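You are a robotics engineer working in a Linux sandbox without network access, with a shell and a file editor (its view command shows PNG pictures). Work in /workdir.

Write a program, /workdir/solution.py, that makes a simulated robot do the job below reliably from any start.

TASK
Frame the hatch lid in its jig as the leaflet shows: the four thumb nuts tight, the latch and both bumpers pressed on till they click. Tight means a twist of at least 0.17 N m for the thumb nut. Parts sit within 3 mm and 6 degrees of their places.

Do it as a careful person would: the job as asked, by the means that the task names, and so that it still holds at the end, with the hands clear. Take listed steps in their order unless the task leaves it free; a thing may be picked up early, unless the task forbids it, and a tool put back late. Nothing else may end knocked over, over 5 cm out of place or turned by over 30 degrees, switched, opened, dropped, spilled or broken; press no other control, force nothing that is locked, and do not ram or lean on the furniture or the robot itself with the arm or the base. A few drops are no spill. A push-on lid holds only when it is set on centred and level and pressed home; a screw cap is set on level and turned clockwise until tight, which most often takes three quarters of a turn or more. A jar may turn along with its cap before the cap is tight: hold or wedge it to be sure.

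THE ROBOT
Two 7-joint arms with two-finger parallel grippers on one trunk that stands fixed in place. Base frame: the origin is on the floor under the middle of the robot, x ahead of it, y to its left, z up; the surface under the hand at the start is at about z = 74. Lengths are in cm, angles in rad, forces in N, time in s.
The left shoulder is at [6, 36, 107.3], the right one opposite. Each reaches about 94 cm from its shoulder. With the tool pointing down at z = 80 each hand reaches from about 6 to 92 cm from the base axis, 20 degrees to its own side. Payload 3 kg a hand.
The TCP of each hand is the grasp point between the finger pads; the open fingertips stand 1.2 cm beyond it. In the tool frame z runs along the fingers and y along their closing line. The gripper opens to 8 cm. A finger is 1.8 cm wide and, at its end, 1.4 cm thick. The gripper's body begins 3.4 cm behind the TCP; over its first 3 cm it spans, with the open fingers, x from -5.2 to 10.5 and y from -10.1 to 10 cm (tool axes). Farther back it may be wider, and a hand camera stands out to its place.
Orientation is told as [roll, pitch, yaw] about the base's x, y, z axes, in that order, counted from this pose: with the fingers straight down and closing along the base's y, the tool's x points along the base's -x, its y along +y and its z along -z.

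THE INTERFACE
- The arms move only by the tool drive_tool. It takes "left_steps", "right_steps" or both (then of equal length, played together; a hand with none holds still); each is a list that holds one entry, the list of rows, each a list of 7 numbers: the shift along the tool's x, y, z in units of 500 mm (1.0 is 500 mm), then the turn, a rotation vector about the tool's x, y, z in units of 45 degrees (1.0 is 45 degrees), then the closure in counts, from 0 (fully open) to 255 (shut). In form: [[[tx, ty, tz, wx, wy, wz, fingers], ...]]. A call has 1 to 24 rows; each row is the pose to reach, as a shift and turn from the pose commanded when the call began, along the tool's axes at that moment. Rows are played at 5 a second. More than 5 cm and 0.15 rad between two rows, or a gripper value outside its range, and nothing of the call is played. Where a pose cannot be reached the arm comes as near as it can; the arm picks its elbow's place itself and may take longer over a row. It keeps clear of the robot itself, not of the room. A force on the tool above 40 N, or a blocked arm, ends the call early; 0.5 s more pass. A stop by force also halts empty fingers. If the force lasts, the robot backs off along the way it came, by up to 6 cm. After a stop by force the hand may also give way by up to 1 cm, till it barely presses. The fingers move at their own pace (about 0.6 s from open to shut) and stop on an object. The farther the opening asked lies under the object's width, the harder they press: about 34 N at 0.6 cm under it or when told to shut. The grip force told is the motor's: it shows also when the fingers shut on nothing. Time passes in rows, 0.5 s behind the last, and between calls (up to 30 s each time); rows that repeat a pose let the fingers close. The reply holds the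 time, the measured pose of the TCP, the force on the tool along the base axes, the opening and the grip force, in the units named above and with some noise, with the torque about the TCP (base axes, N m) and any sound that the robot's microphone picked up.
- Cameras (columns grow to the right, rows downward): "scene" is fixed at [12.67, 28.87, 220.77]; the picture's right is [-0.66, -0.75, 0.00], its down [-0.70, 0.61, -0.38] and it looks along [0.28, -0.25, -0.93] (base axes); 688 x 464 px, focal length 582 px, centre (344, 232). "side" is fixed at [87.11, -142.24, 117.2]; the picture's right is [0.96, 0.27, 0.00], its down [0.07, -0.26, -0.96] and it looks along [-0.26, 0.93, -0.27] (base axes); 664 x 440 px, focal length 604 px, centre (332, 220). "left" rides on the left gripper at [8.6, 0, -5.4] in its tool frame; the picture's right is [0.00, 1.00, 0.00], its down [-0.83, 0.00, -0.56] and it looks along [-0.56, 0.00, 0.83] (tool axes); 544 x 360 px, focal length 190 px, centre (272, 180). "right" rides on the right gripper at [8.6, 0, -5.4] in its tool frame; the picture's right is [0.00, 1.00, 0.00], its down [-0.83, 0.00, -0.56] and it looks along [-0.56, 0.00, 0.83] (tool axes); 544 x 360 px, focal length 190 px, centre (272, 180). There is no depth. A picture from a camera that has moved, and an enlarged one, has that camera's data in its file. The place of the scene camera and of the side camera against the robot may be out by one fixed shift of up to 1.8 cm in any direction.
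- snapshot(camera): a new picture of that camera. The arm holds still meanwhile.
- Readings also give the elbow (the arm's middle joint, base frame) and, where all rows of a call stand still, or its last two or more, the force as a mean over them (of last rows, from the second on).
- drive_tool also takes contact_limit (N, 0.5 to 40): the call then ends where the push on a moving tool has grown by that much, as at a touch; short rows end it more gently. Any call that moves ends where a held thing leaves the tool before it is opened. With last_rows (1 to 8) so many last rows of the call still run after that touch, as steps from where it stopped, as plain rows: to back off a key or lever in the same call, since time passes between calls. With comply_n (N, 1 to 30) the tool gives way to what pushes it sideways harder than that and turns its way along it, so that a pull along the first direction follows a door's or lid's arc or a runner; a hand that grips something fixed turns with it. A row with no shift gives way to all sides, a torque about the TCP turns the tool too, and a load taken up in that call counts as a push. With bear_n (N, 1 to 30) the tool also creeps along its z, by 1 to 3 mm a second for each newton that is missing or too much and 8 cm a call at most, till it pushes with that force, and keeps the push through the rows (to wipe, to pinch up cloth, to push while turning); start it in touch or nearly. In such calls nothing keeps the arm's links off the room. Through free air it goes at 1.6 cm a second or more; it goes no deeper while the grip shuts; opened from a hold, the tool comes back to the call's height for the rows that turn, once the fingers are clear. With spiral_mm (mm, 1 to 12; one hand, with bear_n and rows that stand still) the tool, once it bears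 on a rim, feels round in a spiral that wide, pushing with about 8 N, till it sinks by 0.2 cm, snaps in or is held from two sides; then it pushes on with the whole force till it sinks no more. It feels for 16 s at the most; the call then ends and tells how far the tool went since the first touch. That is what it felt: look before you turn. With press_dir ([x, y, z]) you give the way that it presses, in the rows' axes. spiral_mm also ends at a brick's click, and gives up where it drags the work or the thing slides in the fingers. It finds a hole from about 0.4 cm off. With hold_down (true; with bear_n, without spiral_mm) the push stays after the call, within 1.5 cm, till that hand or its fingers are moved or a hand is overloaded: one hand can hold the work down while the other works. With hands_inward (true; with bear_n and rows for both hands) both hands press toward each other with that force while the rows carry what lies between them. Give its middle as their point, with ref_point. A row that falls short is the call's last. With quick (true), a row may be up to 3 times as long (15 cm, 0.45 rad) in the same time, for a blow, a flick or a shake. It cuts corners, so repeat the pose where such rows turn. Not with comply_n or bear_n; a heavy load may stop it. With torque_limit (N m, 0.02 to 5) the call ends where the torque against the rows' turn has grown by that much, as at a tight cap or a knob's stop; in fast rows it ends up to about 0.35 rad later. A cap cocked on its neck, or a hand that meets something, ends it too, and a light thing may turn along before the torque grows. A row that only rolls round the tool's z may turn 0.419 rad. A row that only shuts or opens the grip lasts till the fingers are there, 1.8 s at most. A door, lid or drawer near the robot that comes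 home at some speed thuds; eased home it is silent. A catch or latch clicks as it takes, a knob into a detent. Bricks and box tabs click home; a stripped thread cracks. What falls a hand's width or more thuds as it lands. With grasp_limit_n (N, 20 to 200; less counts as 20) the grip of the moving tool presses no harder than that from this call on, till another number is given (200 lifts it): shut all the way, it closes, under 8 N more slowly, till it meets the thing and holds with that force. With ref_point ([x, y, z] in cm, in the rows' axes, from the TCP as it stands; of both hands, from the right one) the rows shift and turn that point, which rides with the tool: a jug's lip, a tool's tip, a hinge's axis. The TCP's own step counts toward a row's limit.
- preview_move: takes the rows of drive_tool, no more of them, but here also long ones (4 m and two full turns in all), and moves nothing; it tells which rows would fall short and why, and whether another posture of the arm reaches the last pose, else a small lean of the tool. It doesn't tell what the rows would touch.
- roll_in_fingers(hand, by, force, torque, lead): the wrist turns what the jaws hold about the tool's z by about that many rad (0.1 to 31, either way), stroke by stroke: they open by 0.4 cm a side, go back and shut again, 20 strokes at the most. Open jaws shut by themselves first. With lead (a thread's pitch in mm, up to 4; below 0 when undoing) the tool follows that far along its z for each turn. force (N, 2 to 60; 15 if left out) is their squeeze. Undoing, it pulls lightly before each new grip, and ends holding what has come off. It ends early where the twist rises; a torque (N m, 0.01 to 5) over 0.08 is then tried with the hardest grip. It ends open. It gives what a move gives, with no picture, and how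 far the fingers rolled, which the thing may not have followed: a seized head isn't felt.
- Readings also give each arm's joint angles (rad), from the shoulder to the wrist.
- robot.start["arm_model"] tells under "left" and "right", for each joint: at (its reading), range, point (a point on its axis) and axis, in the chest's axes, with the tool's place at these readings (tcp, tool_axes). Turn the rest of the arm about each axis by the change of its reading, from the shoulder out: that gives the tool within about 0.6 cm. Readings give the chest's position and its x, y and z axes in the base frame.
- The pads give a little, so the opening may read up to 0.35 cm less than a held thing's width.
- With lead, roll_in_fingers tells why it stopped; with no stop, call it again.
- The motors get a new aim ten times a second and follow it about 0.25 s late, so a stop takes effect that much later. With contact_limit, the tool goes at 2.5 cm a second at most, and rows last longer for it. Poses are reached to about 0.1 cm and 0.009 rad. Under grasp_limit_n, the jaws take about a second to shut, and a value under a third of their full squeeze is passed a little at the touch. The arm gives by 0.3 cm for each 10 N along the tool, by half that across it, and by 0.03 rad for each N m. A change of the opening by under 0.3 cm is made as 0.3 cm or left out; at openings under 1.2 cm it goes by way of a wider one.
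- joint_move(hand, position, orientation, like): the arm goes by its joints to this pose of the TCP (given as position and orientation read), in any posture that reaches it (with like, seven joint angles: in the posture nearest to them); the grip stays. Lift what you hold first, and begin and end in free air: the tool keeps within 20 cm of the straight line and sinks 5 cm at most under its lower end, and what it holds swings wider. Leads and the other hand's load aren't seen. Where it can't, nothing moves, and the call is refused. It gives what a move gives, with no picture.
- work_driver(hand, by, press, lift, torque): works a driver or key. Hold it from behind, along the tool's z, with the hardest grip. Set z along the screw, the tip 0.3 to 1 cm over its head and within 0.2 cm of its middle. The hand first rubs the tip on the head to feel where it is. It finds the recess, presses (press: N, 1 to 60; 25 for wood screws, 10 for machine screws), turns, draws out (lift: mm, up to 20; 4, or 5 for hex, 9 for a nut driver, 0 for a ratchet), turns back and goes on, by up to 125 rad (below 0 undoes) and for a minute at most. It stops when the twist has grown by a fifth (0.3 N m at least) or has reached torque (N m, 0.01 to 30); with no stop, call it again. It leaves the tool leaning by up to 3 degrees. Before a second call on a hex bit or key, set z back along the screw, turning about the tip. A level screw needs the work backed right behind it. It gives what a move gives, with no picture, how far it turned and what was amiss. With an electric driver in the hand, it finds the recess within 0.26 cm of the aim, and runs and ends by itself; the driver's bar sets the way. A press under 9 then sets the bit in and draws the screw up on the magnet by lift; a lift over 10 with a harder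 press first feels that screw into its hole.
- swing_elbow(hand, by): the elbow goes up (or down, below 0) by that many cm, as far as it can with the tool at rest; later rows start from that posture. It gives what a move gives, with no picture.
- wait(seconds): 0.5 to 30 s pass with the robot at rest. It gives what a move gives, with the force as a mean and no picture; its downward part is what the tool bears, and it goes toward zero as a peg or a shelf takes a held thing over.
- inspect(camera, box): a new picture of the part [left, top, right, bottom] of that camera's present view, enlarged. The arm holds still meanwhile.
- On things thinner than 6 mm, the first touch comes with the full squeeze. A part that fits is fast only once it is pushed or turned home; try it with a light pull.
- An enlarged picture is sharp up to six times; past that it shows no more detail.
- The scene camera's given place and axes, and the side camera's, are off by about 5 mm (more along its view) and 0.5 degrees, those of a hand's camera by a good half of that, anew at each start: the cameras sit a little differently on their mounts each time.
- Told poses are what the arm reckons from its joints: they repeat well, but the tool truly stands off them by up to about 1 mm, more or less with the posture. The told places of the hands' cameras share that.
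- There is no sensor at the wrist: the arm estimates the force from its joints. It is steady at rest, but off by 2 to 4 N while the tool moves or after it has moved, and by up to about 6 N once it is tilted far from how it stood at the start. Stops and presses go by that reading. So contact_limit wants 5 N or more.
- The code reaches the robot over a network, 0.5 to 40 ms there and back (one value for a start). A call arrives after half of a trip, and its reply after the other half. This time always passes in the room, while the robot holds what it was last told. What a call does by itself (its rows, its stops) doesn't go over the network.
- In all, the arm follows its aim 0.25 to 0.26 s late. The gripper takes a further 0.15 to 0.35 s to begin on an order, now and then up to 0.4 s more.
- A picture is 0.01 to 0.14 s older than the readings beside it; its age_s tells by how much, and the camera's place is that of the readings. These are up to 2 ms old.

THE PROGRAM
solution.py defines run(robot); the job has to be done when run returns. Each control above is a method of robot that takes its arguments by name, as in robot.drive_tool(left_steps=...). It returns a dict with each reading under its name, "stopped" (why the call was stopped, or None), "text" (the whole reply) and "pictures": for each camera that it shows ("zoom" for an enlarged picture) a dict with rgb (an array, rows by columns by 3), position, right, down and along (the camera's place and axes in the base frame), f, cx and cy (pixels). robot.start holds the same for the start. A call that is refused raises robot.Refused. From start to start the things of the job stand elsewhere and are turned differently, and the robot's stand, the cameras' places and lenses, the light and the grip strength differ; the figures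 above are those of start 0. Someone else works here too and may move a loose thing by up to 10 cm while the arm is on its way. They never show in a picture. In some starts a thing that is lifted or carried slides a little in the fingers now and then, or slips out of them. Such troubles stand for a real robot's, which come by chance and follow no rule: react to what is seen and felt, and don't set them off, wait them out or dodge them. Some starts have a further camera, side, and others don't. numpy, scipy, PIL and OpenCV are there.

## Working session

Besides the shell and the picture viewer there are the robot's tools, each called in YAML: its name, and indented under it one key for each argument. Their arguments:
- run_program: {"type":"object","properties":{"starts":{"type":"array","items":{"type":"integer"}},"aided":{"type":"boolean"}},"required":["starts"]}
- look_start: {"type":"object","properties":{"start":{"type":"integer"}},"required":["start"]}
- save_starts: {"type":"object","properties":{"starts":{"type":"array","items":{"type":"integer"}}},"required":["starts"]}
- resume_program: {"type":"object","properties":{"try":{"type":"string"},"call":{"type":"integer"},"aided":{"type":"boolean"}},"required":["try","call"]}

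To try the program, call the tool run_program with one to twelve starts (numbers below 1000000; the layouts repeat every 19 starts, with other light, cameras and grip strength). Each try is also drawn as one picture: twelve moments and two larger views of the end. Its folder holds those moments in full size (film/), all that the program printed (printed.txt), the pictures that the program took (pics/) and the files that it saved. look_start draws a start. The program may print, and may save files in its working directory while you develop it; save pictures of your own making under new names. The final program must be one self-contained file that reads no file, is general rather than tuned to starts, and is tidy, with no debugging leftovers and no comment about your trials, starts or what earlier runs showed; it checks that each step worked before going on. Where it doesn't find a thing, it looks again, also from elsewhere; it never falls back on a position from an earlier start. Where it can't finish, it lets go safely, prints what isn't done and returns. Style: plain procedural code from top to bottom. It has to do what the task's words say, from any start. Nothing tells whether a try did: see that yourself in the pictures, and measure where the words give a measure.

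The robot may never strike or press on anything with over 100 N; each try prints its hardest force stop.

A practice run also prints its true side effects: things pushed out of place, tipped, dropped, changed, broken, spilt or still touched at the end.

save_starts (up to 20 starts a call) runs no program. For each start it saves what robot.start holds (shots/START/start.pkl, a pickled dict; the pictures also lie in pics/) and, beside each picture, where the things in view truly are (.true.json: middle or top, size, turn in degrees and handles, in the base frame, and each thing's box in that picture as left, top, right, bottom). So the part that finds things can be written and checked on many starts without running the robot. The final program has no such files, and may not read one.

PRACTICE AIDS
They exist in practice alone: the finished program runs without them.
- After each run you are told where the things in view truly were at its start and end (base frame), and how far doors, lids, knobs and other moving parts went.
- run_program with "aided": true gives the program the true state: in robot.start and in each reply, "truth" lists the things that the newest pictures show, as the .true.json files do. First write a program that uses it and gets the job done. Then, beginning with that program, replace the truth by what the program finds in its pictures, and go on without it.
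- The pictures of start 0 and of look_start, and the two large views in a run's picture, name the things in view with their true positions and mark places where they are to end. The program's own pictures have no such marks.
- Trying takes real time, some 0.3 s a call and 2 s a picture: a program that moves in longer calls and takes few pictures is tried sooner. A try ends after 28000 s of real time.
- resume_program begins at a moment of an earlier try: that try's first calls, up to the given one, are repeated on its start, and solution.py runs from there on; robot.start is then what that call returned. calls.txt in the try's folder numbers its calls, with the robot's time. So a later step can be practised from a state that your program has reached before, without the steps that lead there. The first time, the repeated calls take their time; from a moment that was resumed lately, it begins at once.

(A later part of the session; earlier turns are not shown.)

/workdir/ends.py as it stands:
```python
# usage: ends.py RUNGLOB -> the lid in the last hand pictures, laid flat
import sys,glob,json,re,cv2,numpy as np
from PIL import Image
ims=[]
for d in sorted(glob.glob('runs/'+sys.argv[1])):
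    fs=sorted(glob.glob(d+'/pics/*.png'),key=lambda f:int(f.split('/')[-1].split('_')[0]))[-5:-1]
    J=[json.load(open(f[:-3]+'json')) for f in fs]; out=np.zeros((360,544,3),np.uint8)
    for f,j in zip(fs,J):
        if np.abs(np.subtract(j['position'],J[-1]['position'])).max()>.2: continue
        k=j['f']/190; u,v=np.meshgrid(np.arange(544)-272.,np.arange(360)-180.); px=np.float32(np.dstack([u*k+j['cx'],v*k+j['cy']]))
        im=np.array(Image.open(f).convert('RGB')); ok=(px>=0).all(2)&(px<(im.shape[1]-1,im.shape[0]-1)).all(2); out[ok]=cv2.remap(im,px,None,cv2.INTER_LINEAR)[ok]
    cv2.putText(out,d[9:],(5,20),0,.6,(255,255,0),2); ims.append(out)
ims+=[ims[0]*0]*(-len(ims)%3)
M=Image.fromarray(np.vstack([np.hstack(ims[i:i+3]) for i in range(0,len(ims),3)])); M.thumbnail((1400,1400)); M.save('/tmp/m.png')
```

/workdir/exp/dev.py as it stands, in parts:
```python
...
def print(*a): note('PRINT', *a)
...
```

```bash
cd /workdir; cmp solution.py runs/036_start137/solution.py && echo same; grep -n -i -E 'start [0-9]|layout|trial|debug|todo|open\(|pickle|truth' solution.py; grep -h -v -E '^fitted|framed' runs/036*/printed.txt | sort | uniq -c; python3 - <<'E'
# every nut as seen just after it was drawn up, and the last view of the bumpers
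import glob,json,cv2,numpy as np
from PIL import Image
rows=[]
for d in sorted(glob.glob('/workdir/runs/036*')):
    L=[l.split()[3] for l in open(d+'/calls.txt') if l[0].isdigit()]
    fs=sorted([f for f in glob.glob(d+'/pics/*.png') if not f.split('/')[-1].startswith('000')],key=lambda f:int(f.split('/')[-1].split('_')[0]))
    idx=np.cumsum([c=='inspect' for c in L])-1; picks=[]
    for k,c in enumerate(L):
        if c=='roll_in_fingers' and L[k+3]=='inspect':
            j=k+3
            while L[j+1]=='inspect': j+=1
            picks.append(fs[idx[j]])
    ims=[cv2.resize(np.array(Image.open(f).convert('RGB'))[20:340,112:432],(130,130),interpolation=cv2.INTER_AREA) for f in picks+[fs[-1]]]
    ims+=[ims[0]*0]*(5-len(ims)); r=np.hstack(ims[:5]); cv2.putText(r,d.split('start')[1],(3,14),0,.5,(255,255,0),1); rows.append(r); print(d[-9:],len(picks),end='; ')
Image.fromarray(np.hstack([np.vstack(rows[:6]),np.zeros((780,10,3),np.uint8),np.vstack(rows[6:])])).save('/tmp/m2.png')
E
python3 ends.py '036*'
```

```text
same
      1 the bracket slipped out of the fingers
      1 the gusset slipped out of the fingers
      1 the hinge slipped out of the fingers
      1 the nut is not where it was
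      2 the short tube is not where it was
_start137 4; _start141 4; _start142 4; _start143 4; _start144 4; _start145 4; _start146 4; _start149 4; _start152 4; _start154 4; start4070 4; tart91013 4; 
```

View /tmp/m2.png

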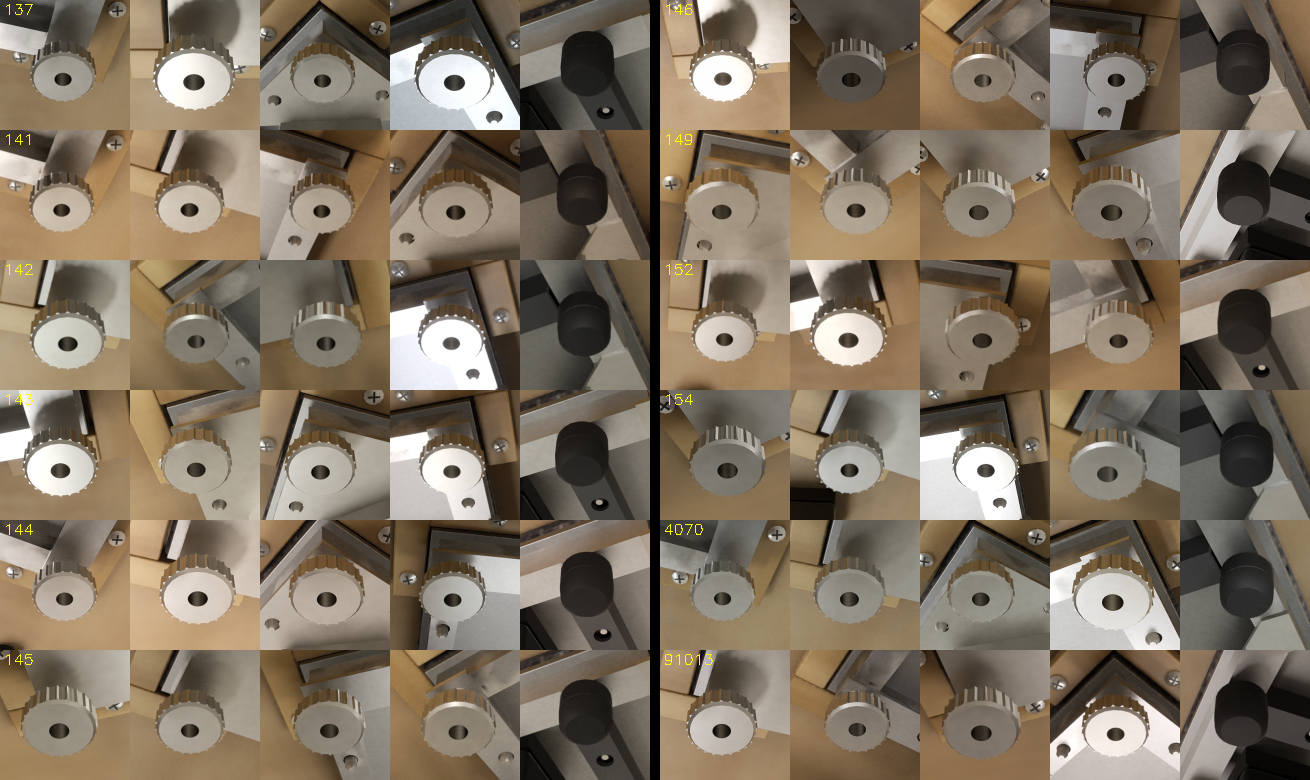

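View /tmp/m.png

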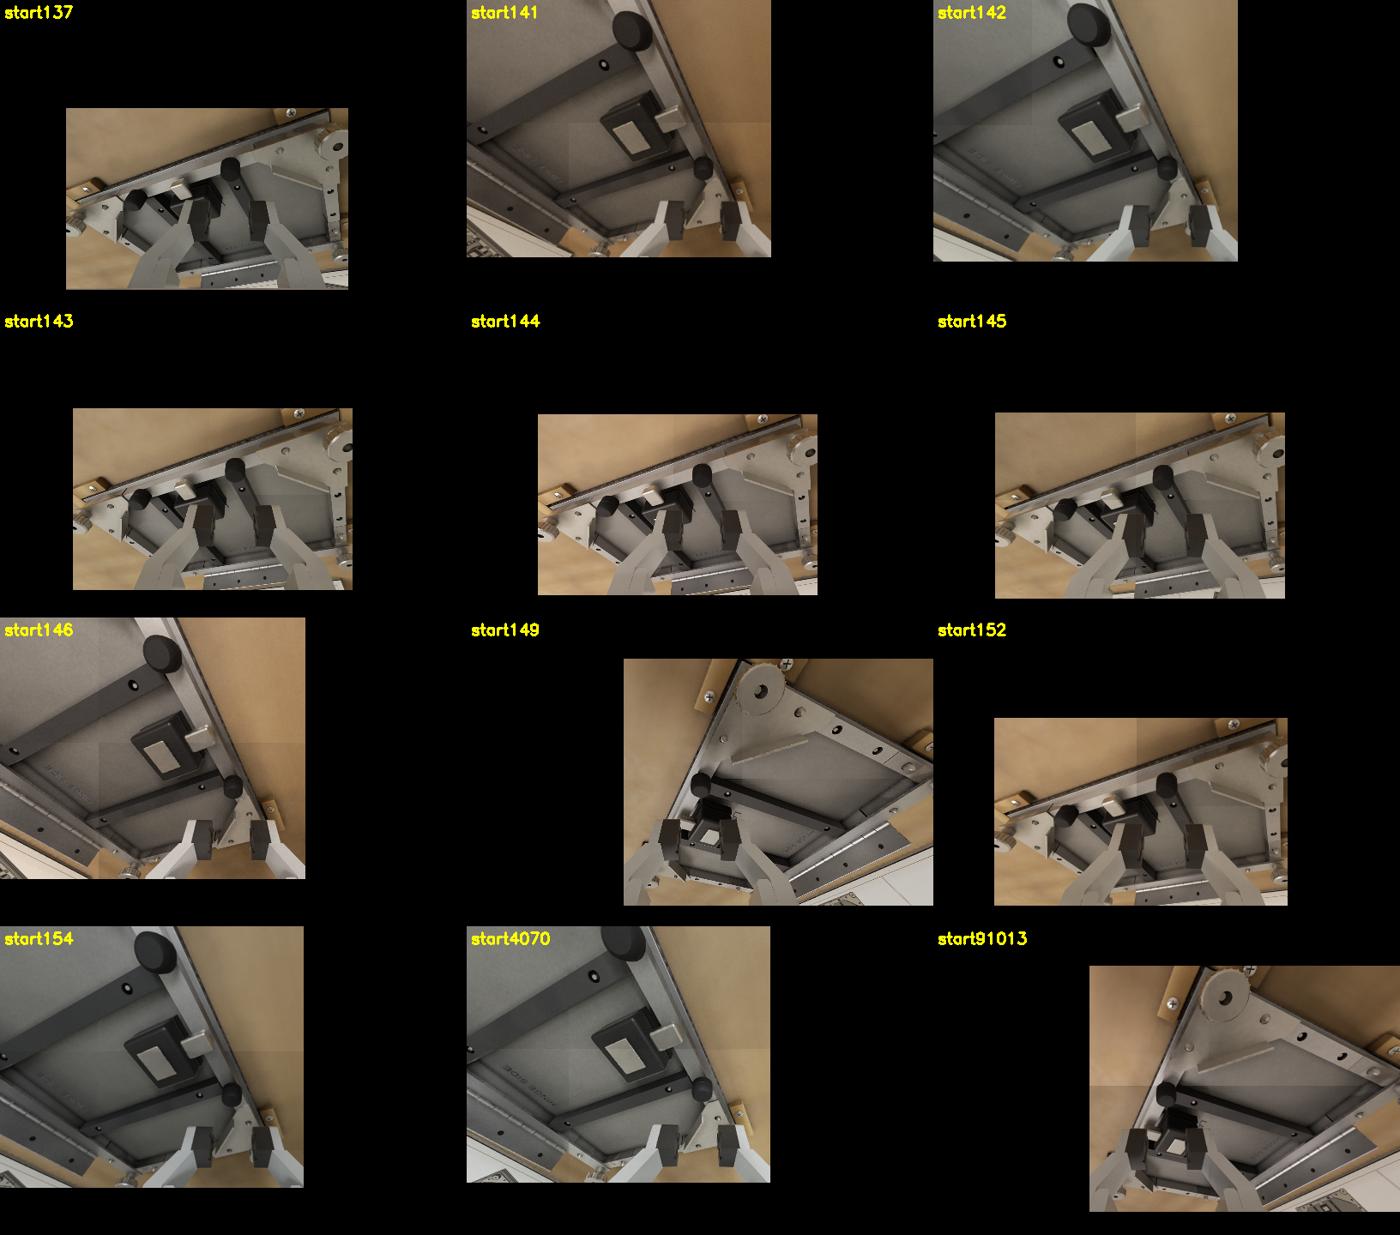

